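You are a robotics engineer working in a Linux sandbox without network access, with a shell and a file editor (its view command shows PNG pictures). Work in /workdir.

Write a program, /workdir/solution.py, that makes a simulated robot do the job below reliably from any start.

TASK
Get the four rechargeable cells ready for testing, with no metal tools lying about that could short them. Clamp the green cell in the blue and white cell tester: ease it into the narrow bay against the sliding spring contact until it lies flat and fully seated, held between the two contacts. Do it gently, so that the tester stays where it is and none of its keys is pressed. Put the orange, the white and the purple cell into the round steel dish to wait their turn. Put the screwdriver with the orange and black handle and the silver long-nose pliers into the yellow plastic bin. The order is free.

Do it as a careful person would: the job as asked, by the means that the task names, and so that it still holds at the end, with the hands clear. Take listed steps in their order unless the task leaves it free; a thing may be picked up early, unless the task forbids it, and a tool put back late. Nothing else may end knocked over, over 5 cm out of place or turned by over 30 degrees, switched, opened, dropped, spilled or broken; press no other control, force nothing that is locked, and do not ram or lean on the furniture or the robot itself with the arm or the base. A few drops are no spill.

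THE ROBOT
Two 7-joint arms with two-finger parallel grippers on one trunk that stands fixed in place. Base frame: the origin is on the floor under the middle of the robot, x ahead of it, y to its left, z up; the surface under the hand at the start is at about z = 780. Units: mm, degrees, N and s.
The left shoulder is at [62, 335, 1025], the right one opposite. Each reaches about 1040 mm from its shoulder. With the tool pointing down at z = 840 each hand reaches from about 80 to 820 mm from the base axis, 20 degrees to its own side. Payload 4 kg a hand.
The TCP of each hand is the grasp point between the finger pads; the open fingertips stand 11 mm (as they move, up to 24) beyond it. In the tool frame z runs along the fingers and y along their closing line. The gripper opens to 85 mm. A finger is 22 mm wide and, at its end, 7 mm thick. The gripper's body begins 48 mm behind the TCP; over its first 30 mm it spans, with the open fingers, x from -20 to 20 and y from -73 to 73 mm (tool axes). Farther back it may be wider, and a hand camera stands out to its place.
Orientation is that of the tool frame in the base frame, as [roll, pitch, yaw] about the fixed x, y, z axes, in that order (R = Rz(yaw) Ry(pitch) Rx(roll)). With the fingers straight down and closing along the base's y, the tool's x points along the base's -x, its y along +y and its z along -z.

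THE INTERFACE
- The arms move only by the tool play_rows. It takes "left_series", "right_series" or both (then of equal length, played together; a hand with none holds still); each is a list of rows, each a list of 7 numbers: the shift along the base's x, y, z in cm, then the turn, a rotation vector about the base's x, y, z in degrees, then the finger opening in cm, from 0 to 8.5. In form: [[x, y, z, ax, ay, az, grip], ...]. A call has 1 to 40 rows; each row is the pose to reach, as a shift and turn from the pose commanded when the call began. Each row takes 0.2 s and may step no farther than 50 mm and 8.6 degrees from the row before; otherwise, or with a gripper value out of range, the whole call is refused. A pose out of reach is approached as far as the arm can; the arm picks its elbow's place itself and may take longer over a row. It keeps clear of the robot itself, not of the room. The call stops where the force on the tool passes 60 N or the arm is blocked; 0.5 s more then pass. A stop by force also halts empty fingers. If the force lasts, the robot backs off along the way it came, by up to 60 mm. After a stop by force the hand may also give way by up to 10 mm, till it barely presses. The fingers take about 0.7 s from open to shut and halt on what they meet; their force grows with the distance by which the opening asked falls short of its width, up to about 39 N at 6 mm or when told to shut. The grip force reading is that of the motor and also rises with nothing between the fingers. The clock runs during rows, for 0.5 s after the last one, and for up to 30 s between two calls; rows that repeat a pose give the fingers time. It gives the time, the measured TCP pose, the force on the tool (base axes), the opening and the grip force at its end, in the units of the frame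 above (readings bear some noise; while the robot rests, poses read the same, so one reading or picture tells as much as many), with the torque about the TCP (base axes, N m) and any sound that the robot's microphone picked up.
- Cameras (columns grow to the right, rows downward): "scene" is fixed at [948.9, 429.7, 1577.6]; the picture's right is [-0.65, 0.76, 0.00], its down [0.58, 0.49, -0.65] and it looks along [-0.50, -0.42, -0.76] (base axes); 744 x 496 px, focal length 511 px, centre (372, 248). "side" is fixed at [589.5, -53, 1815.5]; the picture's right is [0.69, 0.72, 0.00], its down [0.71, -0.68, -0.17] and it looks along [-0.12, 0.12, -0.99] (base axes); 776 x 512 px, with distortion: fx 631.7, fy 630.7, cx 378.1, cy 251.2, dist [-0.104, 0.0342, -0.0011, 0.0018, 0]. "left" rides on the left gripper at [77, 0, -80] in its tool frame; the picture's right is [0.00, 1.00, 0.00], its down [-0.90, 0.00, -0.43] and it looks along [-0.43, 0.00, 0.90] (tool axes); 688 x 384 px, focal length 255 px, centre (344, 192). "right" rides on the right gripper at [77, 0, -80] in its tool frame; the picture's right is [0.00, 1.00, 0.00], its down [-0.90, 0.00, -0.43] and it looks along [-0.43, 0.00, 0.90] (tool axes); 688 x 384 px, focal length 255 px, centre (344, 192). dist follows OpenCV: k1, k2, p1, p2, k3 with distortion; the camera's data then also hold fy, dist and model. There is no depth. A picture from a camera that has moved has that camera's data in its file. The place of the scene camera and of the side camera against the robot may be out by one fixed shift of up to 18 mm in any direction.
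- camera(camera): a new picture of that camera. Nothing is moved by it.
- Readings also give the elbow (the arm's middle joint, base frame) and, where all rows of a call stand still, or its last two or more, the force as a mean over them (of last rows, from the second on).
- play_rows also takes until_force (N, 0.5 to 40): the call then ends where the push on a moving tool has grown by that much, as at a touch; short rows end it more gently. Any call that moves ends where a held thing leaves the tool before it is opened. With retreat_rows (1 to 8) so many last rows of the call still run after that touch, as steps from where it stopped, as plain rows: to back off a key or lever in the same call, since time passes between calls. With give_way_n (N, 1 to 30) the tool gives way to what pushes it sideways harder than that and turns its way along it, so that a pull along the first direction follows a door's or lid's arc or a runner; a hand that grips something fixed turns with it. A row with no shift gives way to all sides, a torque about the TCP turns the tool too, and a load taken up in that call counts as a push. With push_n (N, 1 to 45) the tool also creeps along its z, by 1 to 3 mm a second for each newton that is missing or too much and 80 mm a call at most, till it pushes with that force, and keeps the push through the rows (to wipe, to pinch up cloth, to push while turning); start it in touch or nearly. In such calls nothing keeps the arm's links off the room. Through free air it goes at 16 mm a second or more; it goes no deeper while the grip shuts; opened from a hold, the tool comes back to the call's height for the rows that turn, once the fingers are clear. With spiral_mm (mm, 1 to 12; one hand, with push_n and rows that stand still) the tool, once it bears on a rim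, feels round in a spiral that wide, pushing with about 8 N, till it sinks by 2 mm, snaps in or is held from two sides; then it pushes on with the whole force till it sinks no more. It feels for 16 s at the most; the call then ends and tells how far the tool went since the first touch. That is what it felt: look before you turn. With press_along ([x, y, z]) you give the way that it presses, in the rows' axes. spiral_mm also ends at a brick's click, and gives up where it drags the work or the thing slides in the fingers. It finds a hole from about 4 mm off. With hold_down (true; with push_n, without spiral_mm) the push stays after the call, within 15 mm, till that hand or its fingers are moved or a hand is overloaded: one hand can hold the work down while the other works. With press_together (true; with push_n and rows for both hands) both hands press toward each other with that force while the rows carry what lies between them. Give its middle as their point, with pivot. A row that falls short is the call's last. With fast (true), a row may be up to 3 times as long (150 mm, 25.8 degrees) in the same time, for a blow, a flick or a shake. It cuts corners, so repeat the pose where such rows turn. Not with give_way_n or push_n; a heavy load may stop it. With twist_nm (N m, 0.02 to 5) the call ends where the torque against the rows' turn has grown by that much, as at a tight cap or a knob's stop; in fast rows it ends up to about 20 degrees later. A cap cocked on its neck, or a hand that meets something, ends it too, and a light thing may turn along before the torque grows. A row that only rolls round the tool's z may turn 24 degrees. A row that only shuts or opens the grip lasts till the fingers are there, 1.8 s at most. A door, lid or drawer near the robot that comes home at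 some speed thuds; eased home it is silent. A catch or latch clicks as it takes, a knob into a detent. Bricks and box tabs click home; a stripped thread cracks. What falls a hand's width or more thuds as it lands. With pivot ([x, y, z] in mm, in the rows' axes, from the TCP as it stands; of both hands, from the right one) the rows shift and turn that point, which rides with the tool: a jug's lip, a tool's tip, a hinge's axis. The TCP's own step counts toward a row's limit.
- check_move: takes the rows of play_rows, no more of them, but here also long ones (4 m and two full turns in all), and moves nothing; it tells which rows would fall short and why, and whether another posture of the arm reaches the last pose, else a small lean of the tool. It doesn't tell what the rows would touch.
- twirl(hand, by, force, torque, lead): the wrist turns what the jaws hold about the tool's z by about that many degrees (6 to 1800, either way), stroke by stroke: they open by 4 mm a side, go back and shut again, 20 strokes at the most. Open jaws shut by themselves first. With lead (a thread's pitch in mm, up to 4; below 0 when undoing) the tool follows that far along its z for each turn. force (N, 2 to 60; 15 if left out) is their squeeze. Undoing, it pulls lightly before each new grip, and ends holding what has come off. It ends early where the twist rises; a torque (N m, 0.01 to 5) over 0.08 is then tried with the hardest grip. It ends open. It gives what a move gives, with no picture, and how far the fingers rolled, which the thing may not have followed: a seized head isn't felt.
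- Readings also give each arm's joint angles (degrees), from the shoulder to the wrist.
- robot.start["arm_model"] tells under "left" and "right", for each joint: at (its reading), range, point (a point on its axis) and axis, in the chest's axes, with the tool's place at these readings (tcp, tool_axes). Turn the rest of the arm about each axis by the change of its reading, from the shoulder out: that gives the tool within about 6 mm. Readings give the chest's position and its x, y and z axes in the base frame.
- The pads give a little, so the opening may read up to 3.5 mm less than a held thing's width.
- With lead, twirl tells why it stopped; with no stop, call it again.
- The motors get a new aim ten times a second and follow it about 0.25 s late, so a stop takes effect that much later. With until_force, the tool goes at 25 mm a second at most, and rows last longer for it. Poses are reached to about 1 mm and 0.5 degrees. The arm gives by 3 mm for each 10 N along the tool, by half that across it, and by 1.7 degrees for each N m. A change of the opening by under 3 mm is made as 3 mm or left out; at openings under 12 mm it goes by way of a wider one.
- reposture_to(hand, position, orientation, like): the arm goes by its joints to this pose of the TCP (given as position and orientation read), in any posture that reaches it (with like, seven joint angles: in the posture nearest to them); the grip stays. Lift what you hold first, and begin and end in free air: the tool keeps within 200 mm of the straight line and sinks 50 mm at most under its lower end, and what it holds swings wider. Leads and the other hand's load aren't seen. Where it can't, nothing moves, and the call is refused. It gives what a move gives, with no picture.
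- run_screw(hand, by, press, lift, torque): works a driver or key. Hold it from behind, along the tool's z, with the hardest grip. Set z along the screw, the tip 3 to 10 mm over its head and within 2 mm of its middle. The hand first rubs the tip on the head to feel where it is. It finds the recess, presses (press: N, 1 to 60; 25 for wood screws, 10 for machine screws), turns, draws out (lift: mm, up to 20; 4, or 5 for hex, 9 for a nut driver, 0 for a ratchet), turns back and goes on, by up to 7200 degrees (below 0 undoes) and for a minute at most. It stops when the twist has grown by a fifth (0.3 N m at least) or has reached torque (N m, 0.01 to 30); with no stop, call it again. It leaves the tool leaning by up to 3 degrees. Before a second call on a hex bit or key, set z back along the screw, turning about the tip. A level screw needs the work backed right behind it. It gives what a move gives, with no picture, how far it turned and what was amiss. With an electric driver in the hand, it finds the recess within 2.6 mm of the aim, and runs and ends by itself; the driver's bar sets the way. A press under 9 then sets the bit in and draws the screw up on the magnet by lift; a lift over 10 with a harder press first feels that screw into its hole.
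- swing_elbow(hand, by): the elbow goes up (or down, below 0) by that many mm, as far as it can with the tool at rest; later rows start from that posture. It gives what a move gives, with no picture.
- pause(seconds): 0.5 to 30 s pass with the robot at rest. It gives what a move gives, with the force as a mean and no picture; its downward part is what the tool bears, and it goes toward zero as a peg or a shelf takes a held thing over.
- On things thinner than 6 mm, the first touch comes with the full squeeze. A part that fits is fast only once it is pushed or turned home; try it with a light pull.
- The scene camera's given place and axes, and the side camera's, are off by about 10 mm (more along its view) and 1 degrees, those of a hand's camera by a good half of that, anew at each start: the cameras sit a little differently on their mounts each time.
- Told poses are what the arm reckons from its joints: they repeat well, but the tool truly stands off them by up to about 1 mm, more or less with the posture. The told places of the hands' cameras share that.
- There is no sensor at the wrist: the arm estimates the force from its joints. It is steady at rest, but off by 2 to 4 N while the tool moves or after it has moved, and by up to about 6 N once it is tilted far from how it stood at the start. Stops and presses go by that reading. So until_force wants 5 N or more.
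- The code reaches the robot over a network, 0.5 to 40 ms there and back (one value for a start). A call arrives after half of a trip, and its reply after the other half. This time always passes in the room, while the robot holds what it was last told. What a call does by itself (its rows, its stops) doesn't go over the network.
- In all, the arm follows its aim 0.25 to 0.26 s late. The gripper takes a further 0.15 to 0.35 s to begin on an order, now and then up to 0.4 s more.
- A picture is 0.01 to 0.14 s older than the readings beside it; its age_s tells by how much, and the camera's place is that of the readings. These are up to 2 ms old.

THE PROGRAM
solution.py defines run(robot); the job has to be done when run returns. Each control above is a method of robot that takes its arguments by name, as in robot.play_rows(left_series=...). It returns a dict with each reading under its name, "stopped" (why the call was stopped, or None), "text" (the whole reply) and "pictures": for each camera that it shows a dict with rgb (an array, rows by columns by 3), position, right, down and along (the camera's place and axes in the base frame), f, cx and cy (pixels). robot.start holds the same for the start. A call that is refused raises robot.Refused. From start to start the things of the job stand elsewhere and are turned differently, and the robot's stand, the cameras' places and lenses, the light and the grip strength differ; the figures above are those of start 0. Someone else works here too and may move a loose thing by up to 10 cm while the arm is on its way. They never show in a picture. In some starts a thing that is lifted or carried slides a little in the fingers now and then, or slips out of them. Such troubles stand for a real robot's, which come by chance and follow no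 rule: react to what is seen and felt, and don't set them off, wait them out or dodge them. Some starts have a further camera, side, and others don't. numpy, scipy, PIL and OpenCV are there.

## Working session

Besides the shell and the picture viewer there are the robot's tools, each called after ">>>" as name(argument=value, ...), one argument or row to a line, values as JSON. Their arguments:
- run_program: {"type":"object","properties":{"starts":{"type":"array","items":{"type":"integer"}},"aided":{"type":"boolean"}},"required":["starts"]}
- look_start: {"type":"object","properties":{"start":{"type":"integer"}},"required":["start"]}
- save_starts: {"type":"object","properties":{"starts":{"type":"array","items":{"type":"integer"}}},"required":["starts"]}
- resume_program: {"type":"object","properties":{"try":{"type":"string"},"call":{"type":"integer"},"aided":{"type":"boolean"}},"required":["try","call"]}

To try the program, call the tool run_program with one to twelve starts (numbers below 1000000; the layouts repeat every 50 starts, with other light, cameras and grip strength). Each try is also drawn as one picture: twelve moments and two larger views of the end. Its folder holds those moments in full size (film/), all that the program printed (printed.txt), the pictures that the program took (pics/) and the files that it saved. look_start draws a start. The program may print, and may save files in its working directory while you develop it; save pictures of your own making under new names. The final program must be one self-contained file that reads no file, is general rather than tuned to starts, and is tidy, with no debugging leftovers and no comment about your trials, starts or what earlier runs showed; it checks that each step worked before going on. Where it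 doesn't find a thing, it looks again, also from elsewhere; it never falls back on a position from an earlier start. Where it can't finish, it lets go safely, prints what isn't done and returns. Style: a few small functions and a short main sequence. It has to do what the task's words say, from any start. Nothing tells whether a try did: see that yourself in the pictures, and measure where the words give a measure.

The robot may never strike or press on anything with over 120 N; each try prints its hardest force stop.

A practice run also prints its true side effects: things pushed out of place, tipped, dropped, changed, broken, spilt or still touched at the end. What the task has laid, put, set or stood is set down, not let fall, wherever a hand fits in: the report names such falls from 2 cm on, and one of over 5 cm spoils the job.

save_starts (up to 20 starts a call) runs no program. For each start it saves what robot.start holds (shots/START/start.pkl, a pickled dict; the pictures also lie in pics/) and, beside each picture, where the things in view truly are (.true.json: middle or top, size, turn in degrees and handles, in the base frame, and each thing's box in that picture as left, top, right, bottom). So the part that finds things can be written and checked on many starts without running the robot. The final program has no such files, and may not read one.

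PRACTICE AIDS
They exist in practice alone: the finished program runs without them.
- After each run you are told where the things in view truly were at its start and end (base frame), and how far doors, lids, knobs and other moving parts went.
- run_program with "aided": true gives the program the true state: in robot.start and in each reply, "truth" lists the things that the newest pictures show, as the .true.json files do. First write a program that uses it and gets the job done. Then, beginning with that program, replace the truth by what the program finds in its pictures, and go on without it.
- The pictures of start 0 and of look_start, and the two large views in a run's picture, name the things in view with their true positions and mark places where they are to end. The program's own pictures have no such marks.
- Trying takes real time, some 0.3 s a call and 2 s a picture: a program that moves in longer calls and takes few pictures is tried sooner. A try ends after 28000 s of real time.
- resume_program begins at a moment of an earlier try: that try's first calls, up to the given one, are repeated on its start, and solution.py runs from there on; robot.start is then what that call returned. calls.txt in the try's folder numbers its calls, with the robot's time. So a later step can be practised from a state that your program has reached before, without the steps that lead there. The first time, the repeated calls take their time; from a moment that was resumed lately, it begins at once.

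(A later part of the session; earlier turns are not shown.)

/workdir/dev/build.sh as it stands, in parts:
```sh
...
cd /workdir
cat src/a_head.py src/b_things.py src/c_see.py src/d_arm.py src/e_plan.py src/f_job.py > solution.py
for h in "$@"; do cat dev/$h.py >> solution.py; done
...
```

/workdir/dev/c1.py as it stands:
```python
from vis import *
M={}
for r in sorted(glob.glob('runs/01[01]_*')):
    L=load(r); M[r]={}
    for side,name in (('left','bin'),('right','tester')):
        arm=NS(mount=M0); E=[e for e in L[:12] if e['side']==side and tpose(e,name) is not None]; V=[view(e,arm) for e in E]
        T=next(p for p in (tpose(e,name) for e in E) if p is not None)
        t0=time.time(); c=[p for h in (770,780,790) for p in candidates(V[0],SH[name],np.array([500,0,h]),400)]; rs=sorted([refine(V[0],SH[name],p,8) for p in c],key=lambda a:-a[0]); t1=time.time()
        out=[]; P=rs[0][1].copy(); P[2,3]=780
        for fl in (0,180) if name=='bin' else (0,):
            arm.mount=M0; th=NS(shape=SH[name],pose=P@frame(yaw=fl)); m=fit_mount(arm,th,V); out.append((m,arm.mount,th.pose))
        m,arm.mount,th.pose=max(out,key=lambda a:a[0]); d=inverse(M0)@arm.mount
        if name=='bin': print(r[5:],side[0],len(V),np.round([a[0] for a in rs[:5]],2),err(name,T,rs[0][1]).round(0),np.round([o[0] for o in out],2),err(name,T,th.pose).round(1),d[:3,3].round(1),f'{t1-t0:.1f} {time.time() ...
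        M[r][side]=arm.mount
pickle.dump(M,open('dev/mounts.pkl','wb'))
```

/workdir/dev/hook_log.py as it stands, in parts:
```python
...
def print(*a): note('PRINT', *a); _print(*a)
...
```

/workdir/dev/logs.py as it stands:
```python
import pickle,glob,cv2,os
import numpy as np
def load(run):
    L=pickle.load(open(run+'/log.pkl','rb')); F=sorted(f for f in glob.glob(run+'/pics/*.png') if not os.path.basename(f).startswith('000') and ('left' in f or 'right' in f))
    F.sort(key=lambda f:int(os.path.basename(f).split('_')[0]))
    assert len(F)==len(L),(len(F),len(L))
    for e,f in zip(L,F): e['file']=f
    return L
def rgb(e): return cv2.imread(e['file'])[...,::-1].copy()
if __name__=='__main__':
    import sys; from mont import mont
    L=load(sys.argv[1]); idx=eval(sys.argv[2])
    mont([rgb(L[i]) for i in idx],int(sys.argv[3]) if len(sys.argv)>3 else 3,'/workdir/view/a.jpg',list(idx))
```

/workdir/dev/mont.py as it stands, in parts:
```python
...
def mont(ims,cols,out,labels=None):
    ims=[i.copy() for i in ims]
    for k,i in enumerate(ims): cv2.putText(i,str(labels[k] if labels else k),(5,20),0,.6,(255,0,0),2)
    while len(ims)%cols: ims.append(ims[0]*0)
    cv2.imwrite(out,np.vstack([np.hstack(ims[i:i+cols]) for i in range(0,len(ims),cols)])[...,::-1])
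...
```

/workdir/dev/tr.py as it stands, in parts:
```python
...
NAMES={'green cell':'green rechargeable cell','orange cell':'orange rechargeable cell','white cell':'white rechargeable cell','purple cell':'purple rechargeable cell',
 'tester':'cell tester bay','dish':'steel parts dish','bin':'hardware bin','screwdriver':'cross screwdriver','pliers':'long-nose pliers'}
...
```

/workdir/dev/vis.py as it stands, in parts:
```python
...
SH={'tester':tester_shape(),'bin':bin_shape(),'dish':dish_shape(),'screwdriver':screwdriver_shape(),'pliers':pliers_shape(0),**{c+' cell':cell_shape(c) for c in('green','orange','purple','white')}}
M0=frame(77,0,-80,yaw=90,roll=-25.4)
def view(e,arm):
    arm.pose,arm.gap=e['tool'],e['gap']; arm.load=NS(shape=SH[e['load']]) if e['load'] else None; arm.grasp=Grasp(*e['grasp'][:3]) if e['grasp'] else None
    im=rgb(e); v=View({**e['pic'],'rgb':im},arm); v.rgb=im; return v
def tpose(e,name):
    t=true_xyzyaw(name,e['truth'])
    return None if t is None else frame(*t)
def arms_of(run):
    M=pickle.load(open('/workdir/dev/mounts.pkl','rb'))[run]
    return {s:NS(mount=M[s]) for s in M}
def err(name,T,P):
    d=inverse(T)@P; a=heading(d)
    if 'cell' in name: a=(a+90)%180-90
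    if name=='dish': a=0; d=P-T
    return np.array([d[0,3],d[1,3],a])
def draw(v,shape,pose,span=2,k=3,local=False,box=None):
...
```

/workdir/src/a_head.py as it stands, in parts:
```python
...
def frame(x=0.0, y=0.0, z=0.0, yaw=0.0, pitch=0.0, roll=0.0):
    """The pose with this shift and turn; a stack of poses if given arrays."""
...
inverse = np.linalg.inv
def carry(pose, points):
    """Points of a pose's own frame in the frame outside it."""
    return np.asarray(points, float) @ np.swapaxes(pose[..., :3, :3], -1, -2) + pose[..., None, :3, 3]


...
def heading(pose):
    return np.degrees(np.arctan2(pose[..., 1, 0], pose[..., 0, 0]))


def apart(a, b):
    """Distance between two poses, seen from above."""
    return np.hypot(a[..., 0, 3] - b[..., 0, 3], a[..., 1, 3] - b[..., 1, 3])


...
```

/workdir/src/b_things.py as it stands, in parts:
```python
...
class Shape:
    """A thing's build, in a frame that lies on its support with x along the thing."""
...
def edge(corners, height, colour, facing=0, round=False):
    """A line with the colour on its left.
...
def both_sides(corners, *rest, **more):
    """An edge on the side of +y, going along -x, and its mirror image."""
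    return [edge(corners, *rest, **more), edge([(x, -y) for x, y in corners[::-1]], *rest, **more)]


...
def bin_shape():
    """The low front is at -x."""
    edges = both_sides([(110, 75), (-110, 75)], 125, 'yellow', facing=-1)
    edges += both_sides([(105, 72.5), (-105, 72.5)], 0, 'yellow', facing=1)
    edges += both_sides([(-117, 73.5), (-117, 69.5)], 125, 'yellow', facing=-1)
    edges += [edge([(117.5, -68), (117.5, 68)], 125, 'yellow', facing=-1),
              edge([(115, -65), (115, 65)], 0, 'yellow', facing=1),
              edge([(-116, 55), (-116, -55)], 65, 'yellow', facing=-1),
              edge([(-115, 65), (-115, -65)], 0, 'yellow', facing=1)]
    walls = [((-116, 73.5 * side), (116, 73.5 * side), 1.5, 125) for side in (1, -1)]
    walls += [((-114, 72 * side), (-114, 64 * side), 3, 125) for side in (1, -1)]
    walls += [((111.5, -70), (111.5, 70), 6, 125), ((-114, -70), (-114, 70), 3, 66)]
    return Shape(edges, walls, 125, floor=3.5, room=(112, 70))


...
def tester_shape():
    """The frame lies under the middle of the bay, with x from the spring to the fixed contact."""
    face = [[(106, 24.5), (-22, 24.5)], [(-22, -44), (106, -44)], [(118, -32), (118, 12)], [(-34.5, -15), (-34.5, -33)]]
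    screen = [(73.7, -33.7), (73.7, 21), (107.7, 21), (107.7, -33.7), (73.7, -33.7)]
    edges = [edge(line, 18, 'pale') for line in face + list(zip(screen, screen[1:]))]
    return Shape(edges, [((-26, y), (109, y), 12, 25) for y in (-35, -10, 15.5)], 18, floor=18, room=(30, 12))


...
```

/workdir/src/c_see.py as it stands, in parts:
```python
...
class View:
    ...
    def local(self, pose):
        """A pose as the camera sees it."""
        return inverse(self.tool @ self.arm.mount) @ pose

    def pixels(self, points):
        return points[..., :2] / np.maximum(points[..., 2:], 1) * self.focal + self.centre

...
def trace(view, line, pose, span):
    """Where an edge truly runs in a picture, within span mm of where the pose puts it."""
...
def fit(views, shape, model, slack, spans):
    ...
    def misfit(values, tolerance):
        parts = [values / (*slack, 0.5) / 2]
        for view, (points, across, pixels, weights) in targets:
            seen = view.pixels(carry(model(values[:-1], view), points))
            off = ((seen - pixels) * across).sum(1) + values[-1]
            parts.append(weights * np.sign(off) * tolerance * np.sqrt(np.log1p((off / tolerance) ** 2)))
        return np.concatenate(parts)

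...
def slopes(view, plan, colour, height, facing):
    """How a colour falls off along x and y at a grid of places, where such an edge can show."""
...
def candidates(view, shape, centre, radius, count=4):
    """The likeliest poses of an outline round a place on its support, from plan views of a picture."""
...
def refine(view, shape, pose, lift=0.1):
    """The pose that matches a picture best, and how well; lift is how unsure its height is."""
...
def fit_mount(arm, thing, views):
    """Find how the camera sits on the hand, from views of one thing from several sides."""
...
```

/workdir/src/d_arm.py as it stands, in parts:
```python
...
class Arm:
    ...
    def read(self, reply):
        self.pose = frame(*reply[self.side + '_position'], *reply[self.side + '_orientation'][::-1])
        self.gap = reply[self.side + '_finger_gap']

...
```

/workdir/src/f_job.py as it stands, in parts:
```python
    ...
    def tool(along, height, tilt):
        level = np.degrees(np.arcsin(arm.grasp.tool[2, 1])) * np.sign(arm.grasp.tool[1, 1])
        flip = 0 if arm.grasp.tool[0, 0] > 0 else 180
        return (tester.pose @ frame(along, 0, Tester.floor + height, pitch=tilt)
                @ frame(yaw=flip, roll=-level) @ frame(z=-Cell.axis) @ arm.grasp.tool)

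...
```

```bash
cd /workdir && cat > dev/c2.py <<'E'
from vis import *
ims=[]
for r in ('runs/011_start1','runs/011_start21','runs/011_start7'):
    L=load(r); arm=NS(mount=M0); e=L[2]; v=view(e,arm); T=tpose(e,'bin'); sh=SH['bin']
    print(r,[(i,e['side'],tpose(e,'bin') is not None) for i,e in enumerate(L[:4])])
    m,P=refine(v,sh,T,8); print(m,(inverse(T)@P)[:3,3])
    c=candidates(v,sh,np.array([500,0,P[2,3]]),400,8); print([err('bin',T,p).round(0) for p in c])
    ticks=np.arange(-100,100)*2.; plan=np.r_[T[:2,3],P[2,3]]+np.stack(np.broadcast_arrays(ticks,ticks[:,None],0),-1)
    for lay in (('yellow',125,-1),('yellow',65,-1),('yellow',0,1)):
        a,b=slopes(v,plan,*lay); im=np.dstack([a*127+128,b*127+128,0*a+128]).astype('u1'); im=cv2.resize(im,None,fx=2,fy=2)
        for line in sh.edges:
            if round(line.points[:,2].mean())==lay[1]:
                for p in carry(P,line.points)[::3]: cv2.circle(im,((p[:2]-T[:2,3])+201).astype(int).tolist(),1,(0,0,0),-1)
        ims.append(im)
mont(ims,3,'view/a.jpg',range(9))
E
python3 dev/c2.py
```

```text
runs/011_start1 [(0, 'right', True), (1, 'right', True), (2, 'left', True), (3, 'left', True)]
0.42008453246922 [ 2.65074442 -3.4024234   3.89468711]
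[array([ 5., -3., -1.]), array([  29.,   -3., -180.]), array([-11.,  29.,  83.]), array([-15.,  39.,  91.]), array([-13., -47., -88.]), array([ 43., -45., -90.]), array([11., 39., 91.]), array([ 11., -45., -90.])]
runs/011_start21 [(0, 'right', True), (1, 'right', True), (2, 'left', True), (3, 'left', True)]
0.40942440082875114 [ 1.85832865 -3.04986212 -0.61821188]
[array([ 3., -3.,  1.]), array([  27.,   -2., -180.]), array([-12.,  41.,  90.]), array([ -28.,  -28., -101.]), array([-13., -46., -91.]), array([42., 41., 90.]), array([ 41., -46., -89.]), array([ 28.,  66., 178.])]
runs/011_start7 [(0, 'right', True), (1, 'right', True), (2, 'left', True), (3, 'left', True)]
0.17789584445756654 [-9.89462753  2.93527236  3.96826509]
[array([-6.,  3., -0.]), array([ 16.,   4., 180.]), array([-25., -39., -89.]), array([ 29., -39., -89.]), array([-27.,  46.,  91.]), array([-41., -38., -89.]), array([-10., -38., -89.]), array([  6., -39., -89.])]
```

View /workdir/view/a.jpg

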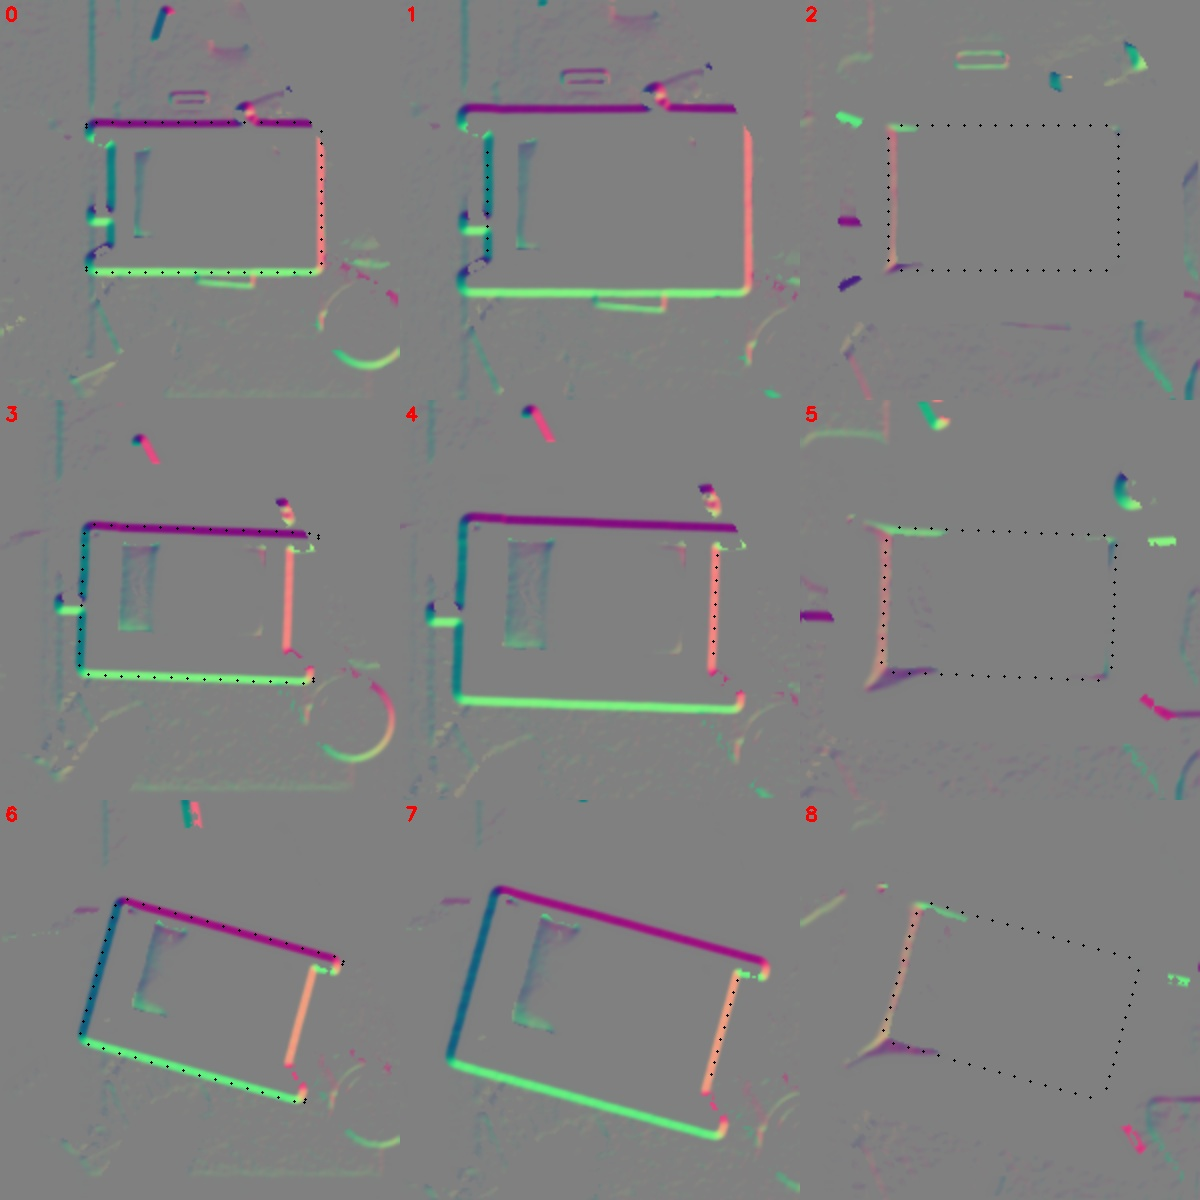

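```bash
cd /workdir && python3 - <<'E'
s=open('src/c_see.py').read()
s=s.replace("""        parts = [values / (*slack, 0.5) / 2]
""","""        parts = [values[:-1] / slack / 2]
""")
s=s.replace("""            parts.append(weights * np.sign(off) * tolerance * np.sqrt(np.log1p((off / tolerance) ** 2)))
""","""            parts += [weights * np.sign(off) * tolerance * np.sqrt(np.log1p((off / tolerance) ** 2)),
                      weights * values[-1] / 3]
""")
open('src/c_see.py','w').write(s)
E
cat > dev/c3.py <<'E'
# mounts from the truth as the first guess
from vis import *
M={}; ER={'bin':[],'tester':[]}
for r in sorted(glob.glob('runs/01[01]_*')):
    L=load(r); M[r]={}
    for side,name in (('left','bin'),('right','tester')):
        arm=NS(mount=M0); E=[e for e in L[:12] if e['side']==side and tpose(e,name) is not None]; V=[view(e,arm) for e in E]
        T=tpose(E[0],name); th=NS(shape=SH[name],pose=T); m=fit_mount(arm,th,V); M[r][side]=arm.mount
        ER[name].append([m,*err(name,T,th.pose),*(inverse(M0)@arm.mount)[:3,3]])
for n in ER: print(n,np.mean(ER[n],0).round(2),np.std(ER[n],0).round(2))
pickle.dump(M,open('dev/mounts.pkl','wb'))
E
cat > dev/c4.py <<'E'
# offsets of each model edge at the true pose, in mm, by distance
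from vis import *
names=sys.argv[1].split(','); D={}
for r in sorted(glob.glob('runs/01[01]_*')):
    L=load(r); A=arms_of(r)
    for e in L:
        v=None
        for n in names:
            T=tpose(e,n)
            if T is None or e['load']==n or abs(T[2,3]-780)>2 or e['truth'][NAMES[n]].get('tilt',0)>3 and 'cell' not in n: continue
            v=v or view(e,A[e['side']]); P=v.local(T)
            for k,line in enumerate(SH[n].edges):
                t=trace(v,line,P,3)
                if t is None or t.share<.5: continue
                p=v.pixels(carry(P,t.points)); nn=line.normals[np.linalg.norm(line.points[None]-t.points[:,None],axis=2).argmin(1)]
                g=((v.pixels(carry(P,t.points+nn))-p)*t.across).sum(1) if not line.round else np.full(len(p),v.focal/P[2,3])
                ok=(t.weights>.5)&(g>.15)
                if ok.sum()>2: D.setdefault((n,k),[]).append((np.median((((t.pixels-p)*t.across).sum(1)/g)[ok]),np.linalg.norm(P[:3,3]),t.weights.mean()))
for (n,k),d in sorted(D.items()):
    d=np.array(d); line=SH[n].edges[k]; s=''
    for lo,hi in ((0,200),(200,320),(320,500)):
        q=d[(d[:,1]>lo)&(d[:,1]<hi)]
        s+=f' | {len(q):3d} {np.median(q[:,0]):5.2f} ±{np.std(q[:,0]):4.2f} w{q[:,2].mean():.2f}' if len(q) else ' |   -                  '
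    print(n[:6],k,line.points.mean(0).round(0),line.facing,s)
E
python3 dev/c3.py; python3 dev/c4.py bin,tester,dish
```

```text
bin [ 0.85 -0.52 -0.17 -0.06  0.2   1.55 -2.8 ] [0.04 0.64 0.35 0.39 4.19 2.83 5.52]
tester [ 0.94 -2.28 -1.25  0.27  0.35  1.95 -3.12] [0.01 0.43 0.26 0.05 3.8  3.97 7.56]
bin 0 [  0.  75. 125.] -1  |   -                   |  73 -0.27 ±1.25 w0.99 | 163 -0.39 ±1.34 w0.99
bin 1 [  0. -75. 125.] -1  |   -                   |  76 -0.35 ±0.83 w0.98 | 136 -0.07 ±1.62 w0.97
bin 2 [ 0. 72.  0.] 1  |   -                   |  13 -2.43 ±1.69 w0.94 |  89 -2.92 ±2.80 w0.91
bin 3 [  0. -72.   0.] 1  |   -                   |  22 -2.60 ±2.05 w0.92 | 172 -2.30 ±3.05 w0.92
bin 4 [-117.   72.  125.] -1  |   -                   |  26 -0.78 ±0.73 w1.00 | 114 -0.57 ±2.03 w0.99
bin 5 [-117.  -72.  125.] -1  |   -                   |  39 -0.31 ±0.97 w0.98 | 144 -0.02 ±1.54 w1.00
bin 6 [118.   0. 125.] -1  |   -                   |  27 -0.47 ±1.47 w0.98 | 121 -0.10 ±1.49 w0.97
bin 7 [115.   0.   0.] 1  |   -                   |  17 -2.50 ±0.96 w0.78 | 126 -1.83 ±1.20 w0.83
bin 8 [-116.   -0.   65.] -1  |   -                   |  38  2.21 ±1.54 w0.95 | 182  2.58 ±2.15 w0.86
bin 9 [-115.    0.    0.] 1  |   -                   |  25 -0.77 ±1.99 w0.94 |  97 -2.06 ±1.94 w0.90
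dish 0 [47. 47. 42.] 0  |  20  0.55 ±1.30 w1.00 | 115  0.86 ±1.47 w0.98 | 222  0.19 ±1.73 w0.97
dish 1 [-47.  47.  42.] 0  |  26  0.89 ±1.26 w0.98 | 114  0.26 ±1.28 w0.98 | 220 -0.08 ±1.64 w0.94
dish 2 [-47. -47.  42.] 0  |  27  0.63 ±1.27 w0.98 | 117  0.33 ±1.46 w0.99 | 228 -0.25 ±1.70 w0.95
dish 3 [ 47. -47.  42.] 0  |  27  0.90 ±1.28 w0.99 | 109  0.58 ±1.25 w0.99 | 247  0.10 ±1.82 w0.97
tester 0 [42. 24. 18.] 0  |  83 -0.90 ±0.80 w1.00 | 131 -1.14 ±0.89 w0.99 | 259 -1.20 ±1.20 w0.99
tester 1 [ 42. -44.  18.] 0  |  77  1.01 ±0.68 w0.99 | 106  0.91 ±0.85 w0.99 | 226  0.70 ±1.39 w0.98
tester 2 [118. -10.  18.] 0  |  34 -0.88 ±0.96 w1.00 |  74 -2.43 ±1.09 w1.00 | 230 -2.86 ±1.31 w0.99
tester 3 [-34. -24.  18.] 0  |  62  1.31 ±0.78 w1.00 | 114  1.22 ±0.95 w0.99 | 222  0.89 ±1.54 w0.99
tester 4 [74. -6. 18.] 0  |  71 -1.78 ±0.84 w1.00 | 112 -2.16 ±1.08 w0.99 | 245 -1.94 ±1.41 w0.99
tester 5 [91. 21. 18.] 0  |  69  0.53 ±0.93 w1.00 | 108  1.17 ±0.91 w0.98 | 251  2.22 ±1.35 w0.95
tester 6 [108.  -6.  18.] 0  |  42  0.59 ±1.01 w1.00 |  77  2.82 ±1.21 w0.98 | 247  3.92 ±1.58 w0.98
tester 7 [ 91. -34.  18.] 0  |  66 -1.41 ±0.95 w1.00 |  90 -1.24 ±0.77 w0.98 | 234 -0.86 ±1.56 w0.97
```

```bash
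cd /workdir && cat > dev/c2.py <<'E'
from vis import *
ims=[]
for r in ('runs/011_start1','runs/011_start21'):
    L=load(r); A=arms_of(r)
    idx=[8,9]+[i for i,e in enumerate(L) if 'seat' in e['tag']][1:2]
    for i in idx:
        e=L[i]; v=view(e,A[e['side']]); T=tpose(e,'tester')
        ims.append(draw(v,SH['tester'],T,3,k=5,box=640))
mont(ims,3,'view/a.jpg',range(9))
E
python3 dev/c2.py
```

```text
(no output)
```

View /workdir/view/a.jpg

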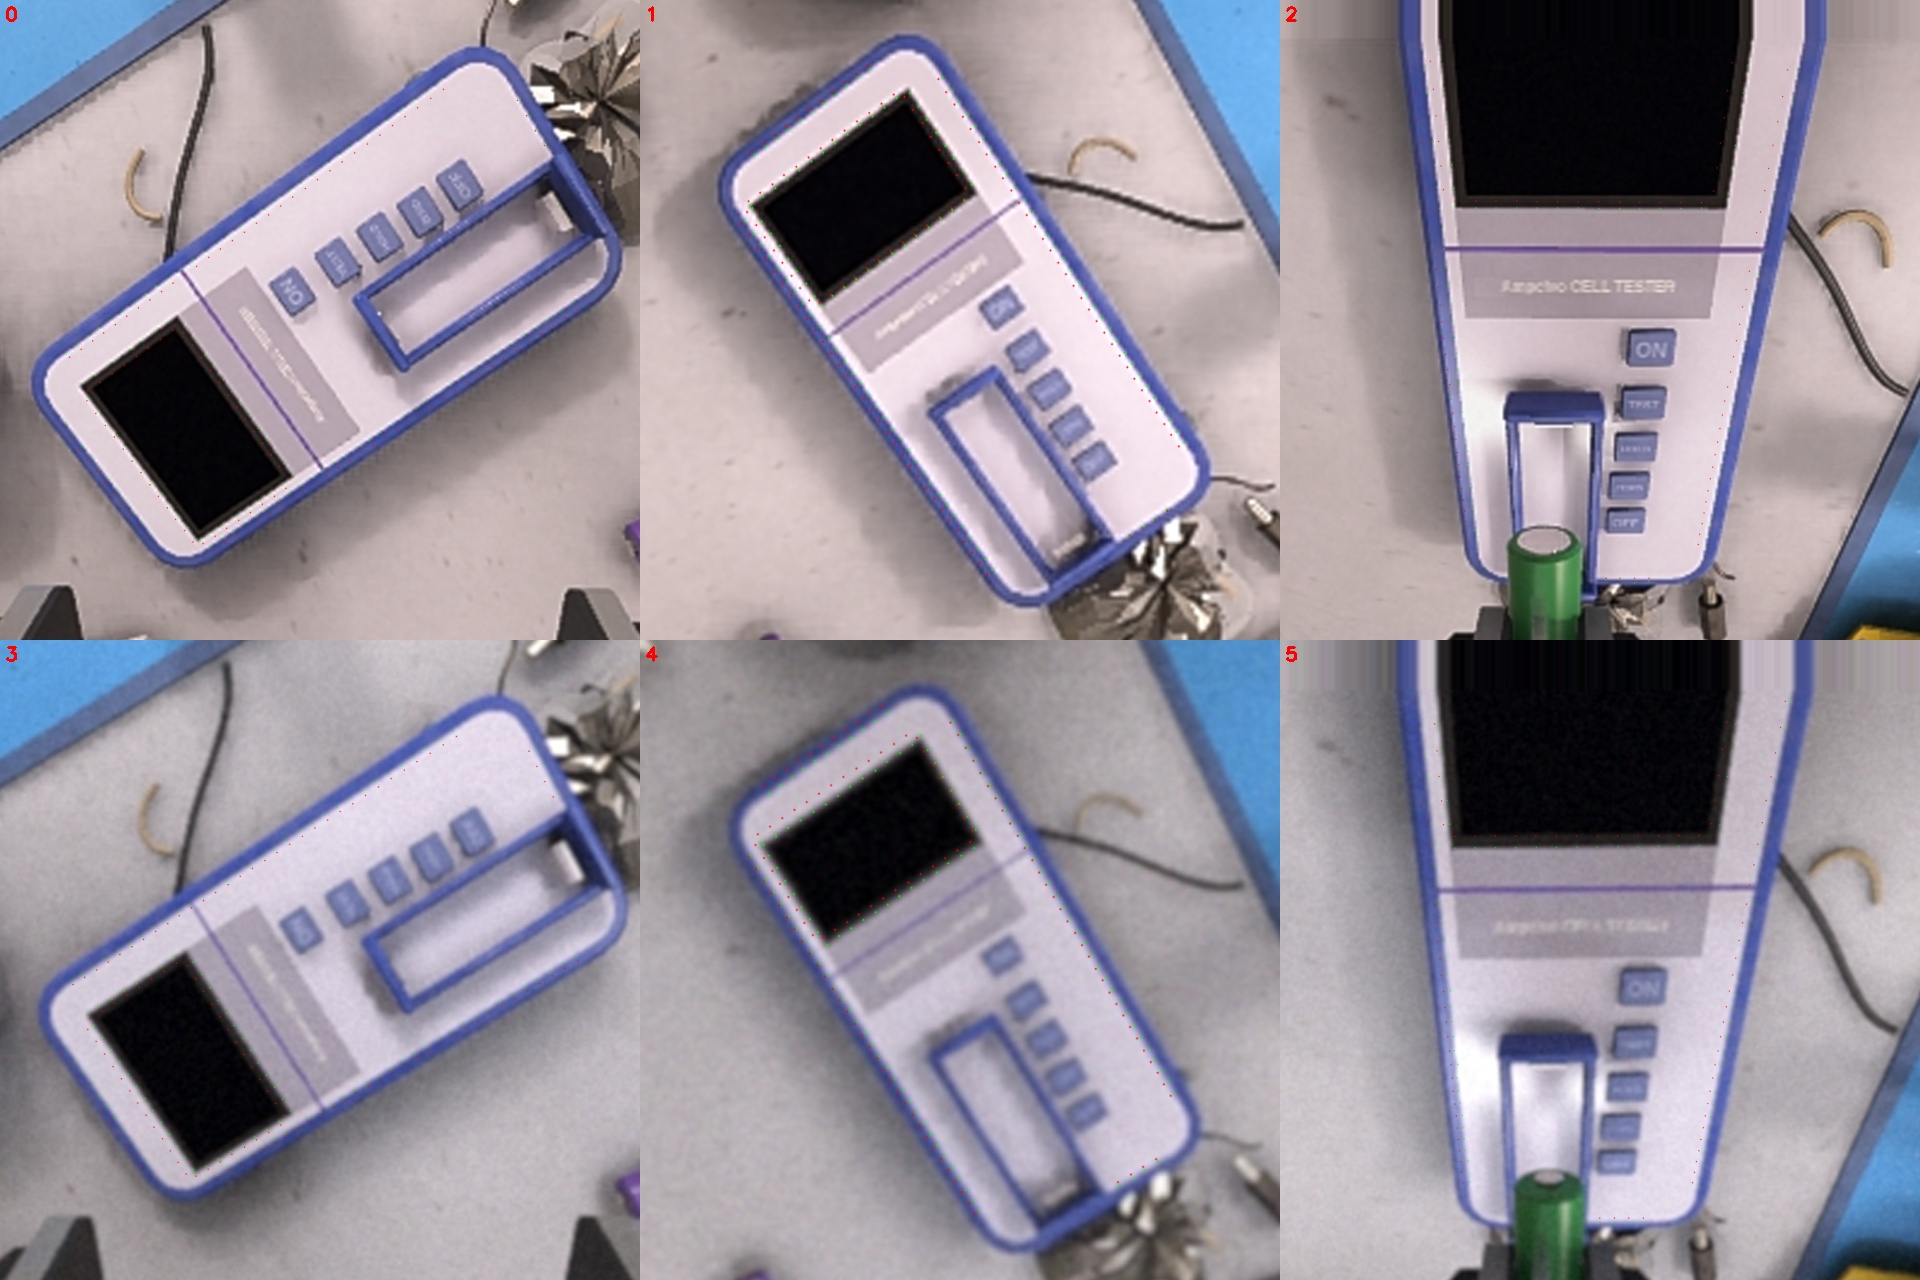

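```bash
cd /workdir && cat > dev/c5.py <<'E'
# joint fit of a shape's edge offsets and heights with mounts and poses
from vis import *
from scipy.sparse import lil_matrix
name,side=sys.argv[1:3]; sh=SH[name]; n=len(sh.edges)
R=sorted(glob.glob('runs/01[01]_*')); OBS=[]; TT=[]; MM=[]; PP=[]
for ri,r in enumerate(R):
    L=load(r); A=arms_of(r); arm=A[side]; T=next(p for p in (tpose(e,name) for e in L) if p is not None); TT.append(T); MM.append(arm.mount)
    E=[e for e in L if e['side']==side and tpose(e,name) is not None and apart(tpose(e,name),T)<.1]
    last=[i for i,e in enumerate(E) if 'seat' in e['tag']]
    if last and name=='tester': E=E[:last[0]+2]
    V=[view(e,arm) for e in E]; V=[v for v in V if np.linalg.norm(v.local(T)[:3,3])<520]
    vals,m=fit(V,sh,lambda x,v:v.local(T@frame(x[0],x[1],0,x[2])),(5,5,5),(4,2)); P=T@frame(vals[0],vals[1],0,vals[2]); PP.append(P)
    for v in V:
        for k,line in enumerate(sh.edges):
            t=trace(v,line,v.local(P),3)
            if t and t.share>.3:
                nn=line.normals[np.linalg.norm(line.points[None]-t.points[:,None],axis=2).argmin(1)]
                st=1+len(nn)//8
                OBS.append((ri,k,inverse(v.tool),v.focal,v.centre,t.points[::st],nn[::st],t.across[::st],t.pixels[::st],t.weights[::st]))
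print(len(OBS))
ri=np.concatenate([[o[0]]*len(o[5]) for o in OBS]); k=np.concatenate([[o[1]]*len(o[5]) for o in OBS])
IT=np.concatenate([[o[2]]*len(o[5]) for o in OBS]); F=np.concatenate([[o[3]]*len(o[5]) for o in OBS]); C=np.concatenate([[o[4]]*len(o[5]) for o in OBS])
pts,nn,ac,px,w=(np.concatenate([o[j] for o in OBS]) for j in range(5,10)); MM=np.array(MM); PP=np.array(PP); TT=np.array(TT)
def poses(x):
    q=x[2*n:].reshape(-1,10); return q,PP@frame(q[:,0],q[:,1],0,q[:,2]),MM@frame(*q[:,3:9].T)
def res(x,raw=False):
    q,P,M=poses(x); p=pts+nn*x[k][:,None]+np.outer(x[n+k],(0,0,1))
    A=inverse(M)[ri]@IT@P[ri]; l=np.einsum('nij,nj->ni',A[:,:3,:3],p)+A[:,:3,3]
    off=((l[:,:2]/l[:,2:]*F[:,None]+C-px)*ac).sum(1)+q[ri,9]
    if raw: return off
    d=inverse(TT)@P; dm=inverse(M0)@M
    return np.r_[w*np.sign(off)*.5*np.sqrt(np.log1p((off/.5)**2)),x[:2*n]/5,d[:,0,3],d[:,1,3],dm[:,:3,3].ravel()/6,q[:,6:9].ravel(),q[:,9]*3]
x=least_squares(res,np.zeros(2*n+10*len(R)),max_nfev=15).x; off=res(x,True); q,P,M=poses(x)
for j,line in enumerate(sh.edges): print(j,line.points.mean(0).round(1),line.facing,'->',(line.points.mean(0)+line.normals.mean(0)*x[j]+[0,0,x[n+j]]).round(1),f'n {np.sum(k==j)} mad {np.median(abs(off[k==j])):.2f}')
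d=inverse(TT)@P; print('xy',d[:,:2,3].std(0).round(2),'yaw',heading(d).mean().round(2),heading(d).std().round(2),'swell',q[:,9].round(2)); print((inverse(M0)@M)[:,:3,3].mean(0).round(1),Rotation.from_matrix((inverse(M0)@M)[:,:3,:3]).as_rotvec(degrees=True).mean(0).round(2))
E
python3 - <<'E'
s=open('/workdir/src/b_things.py').read()
old=s[s.index("    face = [[(106"):s.index("    return Shape(edges, [((-26")]
new='''    face = [[(104, 23.3), (-22, 23.3)], [(-22, -45.1), (104, -45.1)], [(115.5, -32), (115.5, 12)], [(-35.7, -15), (-35.7, -33)]]
    edges = [edge(line, 18, 'pale') for line in face]
    screen = [[(71.8, -33), (71.8, 17)], [(74, 19), (102, 19)], [(104.5, 17), (104.5, -33)], [(102, -35.3), (74, -35.3)]]
    edges += [edge(line, height, 'pale', facing) for line in screen for height, facing in ((18, -1), (19, 1))]
    bay = [[(-22, 11.5), (24, 11.5)], [(24, -11.5), (-22, -11.5)]]
    edges += [edge(line, height, 'pale', facing) for line in bay for height, facing in ((18, -1), (23, 1))]
    edges += [edge([(30, 9), (30, -9)], height, 'pale', facing) for height, facing in ((18, -1), (29, 1))]
'''
s=s.replace(old,new)
s=s.replace("edge([(-116, 55), (-116, -55)], 65","edge([(-118, 55), (-118, -55)], 65")
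open('/workdir/src/b_things.py','w').write(s)
E
(python3 dev/c5.py tester right > /tmp/a.txt &  python3 dev/c5.py bin left > /tmp/b.txt; wait); cat /tmp/a.txt /tmp/b.txt
```

```text
2025
0 [41.  23.3 18. ] 0 -> [41.  22.5 18.6] n 1540 mad 0.16
1 [ 41.  -45.1  18. ] 0 -> [ 41.  -44.4  18.2] n 1503 mad 0.17
2 [115.5 -10.   18. ] 0 -> [114.4 -10.   18. ] n 952 mad 0.22
3 [-35.7 -24.   18. ] 0 -> [-34.8 -24.   18.5] n 755 mad 0.24
4 [71.8 -8.  18. ] -1 -> [70.7 -8.  19.1] n 557 mad 0.24
5 [71.8 -8.  19. ] 1 -> [70.8 -8.  18.3] n 561 mad 0.26
6 [88. 19. 18.] -1 -> [88.  18.9 18.1] n 565 mad 0.25
7 [88. 19. 19.] 1 -> [88.  19.3 19.8] n 645 mad 0.19
8 [104.5  -8.   18. ] -1 -> [104.1  -8.   18.3] n 404 mad 0.30
9 [104.5  -8.   19. ] 1 -> [104.5  -8.   18.9] n 553 mad 0.16
10 [ 88.  -35.3  18. ] -1 -> [ 88.  -35.1  15.6] n 21 mad 0.13
11 [ 88.  -35.3  19. ] 1 -> [ 88.  -35.4  18.8] n 1164 mad 0.17
12 [ 1.  11.5 18. ] -1 -> [ 1.  12.4 20.2] n 569 mad 0.25
13 [ 1.  11.5 23. ] 1 -> [ 1.  12.3 22.2] n 590 mad 0.20
14 [  1.  -11.5  18. ] -1 -> [  1.  -12.6  18. ] n 186 mad 0.19
15 [  1.  -11.5  23. ] 1 -> [  1.  -12.6  23.5] n 957 mad 0.33
16 [30.  0. 18.] -1 -> [29.9  0.  18.7] n 562 mad 0.56
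17 [30.  0. 29.] 1 -> [30.2  0.  28.3] n 164 mad 0.20
xy [0.43 0.23] yaw 0.26 0.07 swell [0.36 0.57 0.3  0.48 0.39 0.31 0.32 0.49 0.29 0.43 0.35 0.3  0.4  0.29]
[-0.2  1.3 -1. ] [-0.08  0.11  0.17]
1425
0 [  0.  75. 125.] -1 -> [  0.   74.7 124.4] n 1675 mad 0.22
1 [  0. -75. 125.] -1 -> [  0.  -75.1 124.4] n 1433 mad 0.24
2 [ 0.  72.5  0. ] 1 -> [ 0.  71.6  2.6] n 373 mad 0.35
3 [  0.  -72.5   0. ] 1 -> [  0.  -71.8   2.2] n 821 mad 0.31
4 [-117.    71.5  125. ] -1 -> [-117.2   71.5  123.3] n 477 mad 0.54
5 [-117.   -71.5  125. ] -1 -> [-117.   -71.5  124.4] n 564 mad 0.50
6 [117.5   0.  125. ] -1 -> [117.4   0.  124.4] n 981 mad 0.23
7 [115.   0.   0.] 1 -> [114.2   0.    2.4] n 916 mad 0.27
8 [-118.   -0.   65.] -1 -> [-116.3   -0.    69.2] n 1366 mad 0.24
9 [-115.    0.    0.] 1 -> [-114.3    0.     2. ] n 628 mad 0.29
xy [0.41 0.37] yaw 0.01 0.27 swell [ 0.11  0.08  0.08 -0.06  0.    0.14  0.09  0.18  0.23  0.08  0.08  0.14
 -0.05  0.19]
[ 0.4  0.3 -3.3] [ 0.14  0.11 -0.01]
```

```bash
cd /workdir && python3 - <<'E'
s=open('/workdir/src/b_things.py').read()
old=s[s.index("    face = [[(104"):s.index("    return Shape(edges, [((-26")]
new='''    face = [[(104, 22.5), (-22, 22.5)], [(-22, -44.4), (104, -44.4)],
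            [(114.4, -32), (114.4, 12)], [(-34.8, -15), (-34.8, -33)]]
    screen = [[(70.8, -33), (70.8, 17)], [(73, 19.1), (102, 19.1)],
              [(104.3, 17), (104.3, -33)], [(102, -35.3), (73, -35.3)]]
    edges = [edge(line, 18.5, 'pale') for line in face + screen]
    for height, facing in ((18.5, -1), (23, 1)):
        edges += both_sides([(-22, 12.4), (24, 12.4)], height, 'pale', facing)
'''
s=s.replace(old,new)
old=s[s.index("    edges = both_sides([(110, 75)"):s.index("    walls = [((-116, 73.5")]
new='''    rim = [[(110, 75), (-110, 75)], [(-117, 73.5), (-117, 69.5)], [(117.4, 0), (117.4, 68)]]
    foot = [[(105, 71.7), (-105, 71.7)], [(114.3, 0), (114.3, 65)], [(-114.3, 65), (-114.3, 0)]]
    edges = [edge for line in rim for edge in both_sides(line, 124.5, 'yellow', facing=-1)]
    edges += [edge for line in foot for edge in both_sides(line, 2.3, 'yellow', facing=1)]
    edges += both_sides([(-116.3, 55), (-116.3, 0)], 69, 'yellow', facing=-1)
'''
s=s.replace(old,new).replace("((-114, -70), (-114, 70), 3, 66)","((-114, -70), (-114, 70), 3, 70)")
s=s.replace('"""An edge on the side of +y, going along -x, and its mirror image."""','"""An edge and its mirror image across the x axis."""')
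open('/workdir/src/b_things.py','w').write(s)
E
time python3 dev/c1.py; python3 dev/c3.py
```

```text
010_start0 l 6 [0.98 0.98 0.98 0.62 0.61] [ 1.  3. -0.] [0.96 0.57] [-0.2 -0.4 -0.1] [ 1.  -1.3  5.4] 8.0 1.6
010_start28 l 6 [0.98 0.98 0.98 0.42 0.42] [ 3.  5. -1.] [0.97 0.44] [-0.2  0.  -0.4] [ 5.   2.3 -3.1] 6.3 0.7
011_start1 l 6 [0.97 0.97 0.97 0.59 0.59] [ 4. -3. -0.] [0.95 0.45] [ 0.   0.2 -0.1] [-2.6  3.3 -1.3] 4.5 0.7
011_start10 l 6 [0.98 0.98 0.98 0.56 0.52] [-0.  4.  0.] [0.96 0.55] [ 0.7 -0.8  0.4] [-4.5  4.9 -4.3] 4.8 0.7
011_start12 l 6 [0.95 0.95 0.95 0.64 0.64] [-2. -4.  0.] [0.96 0.53] [ 0.4 -0.2  0.4] [ 3.6  1.3 -0.1] 4.9 1.0
011_start13 l 6 [0.98 0.98 0.98 0.59 0.59] [-3. -9. -0.] [0.95 0.55] [ 0.2 -0.7 -0.2] [-6.   0.3  8.5] 4.8 0.7
011_start2 l 6 [0.98 0.98 0.98 0.98 0.43] [-8. -2.  1.] [0.91 0.52] [-0.5  0.1 -0.3] [ -6.4  -3.8 -11.6] 4.2 0.7
011_start21 l 6 [0.98 0.97 0.97 0.61 0.6 ] [ 3. -4.  0.] [0.97 0.55] [0.4 0.1 0.1] [ 2.9 -2.7 -8.2] 4.4 0.7
011_start29 l 6 [0.99 0.99 0.98 0.48 0.45] [4. 5. 0.] [0.98 0.45] [-0.8  0.1 -0.4] [-6.3 -1.2 -1.6] 4.4 0.7
011_start3 l 6 [0.93 0.93 0.93 0.93 0.93] [-4.  4. -1.] [0.96 0.57] [-0.5 -1.  -0.6] [  2.6  -0.2 -13.5] 4.3 0.6
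011_start5 l 6 [0.96 0.96 0.96 0.96 0.52] [-0.  9.  0.] [0.95 0.36] [-0.1  0.1  0.1] [ 5.2 -1.1 -5.8] 4.1 0.7
011_start6 l 6 [0.96 0.95 0.95 0.47 0.47] [5. 3. 1.] [0.94 0.48] [-0.8 -0.1 -0.7] [ 2.3 -3.2 -1.8] 4.4 0.7
011_start7 l 6 [0.98 0.98 0.98 0.66 0.66] [-9.  1.  0.] [0.97 0.53] [0.1 0.1 0.3] [ 3.4  7.4 -3.5] 4.3 0.6
011_start9 l 6 [0.98 0.98 0.98 0.98 0.53] [-3.  4. -0.] [0.94 0.52] [-0.3 -0.1 -0.2] [ 0.6 -1.6 -5. ] 4.5 0.8
bin [ 0.96 -0.11 -0.18 -0.12  0.05  0.3  -3.27] [0.02 0.44 0.38 0.33 4.15 3.09 5.62]
tester [ 0.97 -0.02 -0.06  0.33 -0.31  1.19 -0.55] [0.01 0.44 0.24 0.05 3.61 3.82 7.47]
real	1m59.903s
user	2m16.787s
sys	0m0.400s
```

```bash
cd /workdir && cat > dev/c6.py <<'E'
# true and false matches of things in logged pictures
from vis import *
from multiprocessing import Pool
cv2.setNumThreads(1)
names=sys.argv[1].split(','); sel=sys.argv[2]
def one(r):
    L=load(r); A=arms_of(r); out=[]; last={}
    for i,e in enumerate(L):
        for n in names:
            T=tpose(e,n)
            if T is not None: last[n]=T
        survey=i<4
        for n in names:
            if e['load']==n: continue
            hover=e['job']==n and 'pick_up' in e['tag']; placed=e['job']==n and ('put_away' in e['tag'] or 'seat' in e['tag']); final=e['job'] is None and i>12
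            kind='survey' if survey else 'hover' if hover else 'placed' if placed else 'final' if final else None
            if kind is None or kind not in sel: continue
            v=view(e,A[e['side']]); T=tpose(e,n); ref=T if T is not None else last.get(n)
            if kind!='survey' and T is None: continue
            z=780 if kind=='survey' else round(T[2,3]); cam=(v.tool@v.arm.mount)[:3,3]
            c=np.r_[cam[:2],z] if kind=='survey' else np.r_[T[:2,3],z]
            t0=time.time(); cs=candidates(v,SH[n],c,260 if kind=='survey' else 130); rs=[refine(v,SH[n],p) for p in cs]; dt=time.time()-t0
            good=lambda p:T is not None and np.hypot(*err(n,T,p)[:2])<6 and abs(err(n,T,p)[2])<10
            tm=max([(m,err(n,T,p)) for m,p in rs if good(p)],key=lambda a:a[0],default=(0,np.zeros(3)))
            fm=max([(m,p) for m,p in rs if not good(p)],key=lambda a:a[0],default=(0,np.eye(4)))
            inside=T is not None and np.hypot(*(T[:2,3]-c[:2]))<230
            out.append(dict(r=r,i=i,n=n,kind=kind,inside=inside,tm=tm[0],err=tm[1],fm=fm[0],fp=fm[1],T=T,dt=dt,own=refine(v,SH[n],T)[0] if T is not None else 0,dist=np.linalg.norm(v.local(T)[:3,3]) if T is not None else 0))
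    return out
O=sum(Pool(2).map(one,sorted(glob.glob('runs/01[01]_*'))),[]); pickle.dump(O,open('/tmp/c6.pkl','wb'))
for n in names:
    for kind in ('survey','hover','placed','final'):
        o=[x for x in O if x['n']==n and x['kind']==kind]; g=[x for x in o if x['inside']]
        if not g: continue
        tm=np.array([x['tm'] for x in g]); E=np.array([x['err'] for x in g if x['tm']>.5]).reshape(-1,3)
        print(f'{n[:7]:7s} {kind:6s} n{len(g)} true',np.percentile(tm,[0,10,25,50]).round(2),'own',np.percentile([x['own'] for x in g],[0,10]).round(2),'false',np.percentile([x['fm'] for x in o],[50,90,100]).round(2),'err',E.mean(0).round(1),E.std(0).round(1),f"t{np.mean([x['dt'] for x in o]):.1f}")
E
time python3 dev/c6.py "green cell,orange cell,purple cell,white cell,screwdriver,pliers,dish,tester" survey,hover,placed,final
```

```text
green c survey n26 true [0.65 0.77 0.82 0.95] own [0.65 0.77] false [0.   0.44 0.62] err [-0.7 -0.2 -0.1] [1.  0.7 0.4] t0.1
green c hover  n28 true [0.74 0.75 0.78 0.85] own [0.74 0.75] false [0.35 0.37 0.5 ] err [ 0.4 -0.   0. ] [1.5 0.5 0.3] t0.1
green c placed n56 true [0.75 0.82 0.87 0.92] own [0.77 0.84] false [0.55 0.7  0.72] err [-0.1  0.2  0. ] [1.4 0.8 0.5] t0.1
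green c final  n56 true [0.   0.   0.   0.83] own [0. 0.] false [0.47 0.65 0.79] err [-0.1  0.3 -0.1] [3.  0.9 0.4] t0.1
orange  survey n19 true [0.78 0.85 0.92 0.98] own [0.77 0.85] false [0.51 0.66 0.76] err [-0.8 -0.3  0. ] [1.  0.7 0.4] t0.2
orange  hover  n28 true [0.76 0.79 0.89 0.93] own [0.76 0.78] false [0.34 0.46 0.56] err [-0.3 -0.1  0. ] [1.4 0.5 0.3] t0.1
orange  placed n14 true [0.82 0.83 0.88 0.93] own [0.83 0.86] false [0.38 0.43 0.5 ] err [ 0.1 -0.  -0. ] [1.4 0.6 0.2] t0.1
orange  final  n56 true [0.  0.  0.  0.8] own [0. 0.] false [0.35 0.5  0.66] err [-0.3  0.  -0.2] [1.6 0.9 0.4] t0.1
purple  survey n30 true [0.   0.73 0.78 0.93] own [0.   0.73] false [0.27 0.34 0.51] err [-0.7 -0.7 -0.1] [1.4 0.8 0.4] t0.1
purple  hover  n28 true [0.63 0.74 0.76 0.83] own [0.63 0.75] false [0.33 0.48 0.57] err [-0.3 -0.1 -0.2] [2.  0.6 0.4] t0.1
purple  placed n14 true [0.74 0.76 0.78 0.82] own [0.74 0.76] false [0.34 0.35 0.38] err [-1.4 -0.1 -0.1] [1.7 0.6 0.4] t0.1
purple  final  n56 true [0.   0.   0.   0.85] own [0. 0.] false [0.33 0.42 0.52] err [-0.5 -0.2 -0. ] [2.1 0.8 0.5] t0.1
white c survey n23 true [0.   0.73 0.85 0.93] own [0.73 0.81] false [0.78 0.93 0.96] err [-0.6 -0.4 -0.1] [1.8 1.3 0.5] t0.2
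white c hover  n28 true [0.71 0.72 0.83 0.9 ] own [0.73 0.82] false [0.67 0.8  0.86] err [-0.9 -0.1  0.2] [2.  0.5 0.5] t0.1
white c placed n14 true [0.   0.83 0.85 0.93] own [0.7 0.8] false [0.67 0.73 0.74] err [-1.  0. -0.] [1.1 0.8 0.8] t0.1
white c final  n56 true [0. 0. 0. 0.] own [0. 0.] false [0.87 0.99 1.  ] err [-0.7  0.3 -0.2] [0.8 1.  1.2] t0.1
screwdr survey n40 true [0.   0.   0.76 0.82] own [0.   0.27] false [0.47 0.58 0.81] err [-0.  -0.  -0.6] [1.7 0.9 1.2] t0.4
screwdr hover  n34 true [0.69 0.76 0.8  0.84] own [0.79 0.8 ] false [0.5  0.53 0.63] err [ 0.1  0.1 -0.5] [1.9 0.5 0.7] t0.2
screwdr placed n14 true [0.74 0.75 0.76 0.81] own [0.71 0.74] false [0.52 0.57 0.6 ] err [-0.   0.2 -0.3] [0.7 0.6 1.1] t0.2
screwdr final  n56 true [0.  0.  0.  0.6] own [0.02 0.15] false [0.46 0.58 0.66] err [ 0.6  0.3 -1. ] [1.4 1.3 3.3] t0.2
pliers  survey n19 true [0.   0.73 0.75 0.78] own [0.25 0.73] false [0.53 0.6  0.67] err [-1.7 -0.9  0.3] [2.3 1.7 0.8] t0.3
pliers  hover  n32 true [0.53 0.69 0.75 0.79] own [0.54 0.68] false [0.43 0.49 0.63] err [-0.4 -1.4  0.4] [2.4 1.7 1. ] t0.2
pliers  placed n14 true [0.81 0.82 0.87 0.91] own [0.8  0.82] false [0.47 0.52 0.58] err [-1.1 -0.9 -0.3] [1.2 0.8 0.4] t0.2
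pliers  final  n56 true [0. 0. 0. 0.] own [0.   0.23] false [0.53 0.62 0.7 ] err [-1.4 -0.8 -0.3] [1.9 0.6 0.7] t0.2
dish    survey n26 true [0.   0.   0.66 0.75] own [0.47 0.64] false [0.52 0.58 0.61] err [0.2 0.7 0. ] [1.9 1.5 0. ] t0.2
dish    final  n56 true [0.   0.   0.   0.71] own [0. 0.] false [0.44 0.54 0.56] err [0.4 1.1 0. ] [2.  1.4 0. ] t0.1
tester  survey n25 true [0.91 0.93 0.94 0.95] own [0.91 0.93] false [0.5  0.68 0.7 ] err [-0.  -0.   0.3] [0.5 0.2 0.1] t0.4
tester  final  n56 true [0.   0.   0.55 0.92] own [0. 0.] false [0.61 0.68 0.69] err [0.2 0.6 0.5] [0.8 0.8 0.4] t0.2
real	2m24.172s
user	4m20.485s
sys	0m1.171s
```

```bash
cd /workdir && cat > dev/c7.py <<'E'
from vis import *
O=pickle.load(open('/tmp/c6.pkl','rb')); ims=[]; lab=[]; LL={}
def show(x,P,tag):
    L=LL.setdefault(x['r'],None) or load(x['r']); LL[x['r']]=L; e=L[x['i']]; v=view(e,arms_of(x['r'])[e['side']])
    ims.append(draw(v,SH[x['n']],P,2,k=3,box=int(sys.argv[4]) if len(sys.argv)>4 else 200)); lab.append(f"{x['r'].split('start')[1]}:{x['i']} {tag}")
kinds=sys.argv[2].split(','); N=int(sys.argv[3])
for n in sys.argv[1].split(','):
    o=[x for x in O if x['n']==n and x['kind'] in kinds]
    for x in sorted([x for x in o if x['inside']],key=lambda x:x['tm'])[:N]: show(x,x['T'],f"T{x['tm']:.2f}")
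    for x in sorted(o,key=lambda x:-x['fm'])[:N]: show(x,x['fp'],f"F{x['fm']:.2f}")
mont(ims,N,'view/a.jpg',lab)
E
python3 dev/c7.py "white cell,screwdriver,pliers,dish" survey,hover 9
```

```text
(no output)
```

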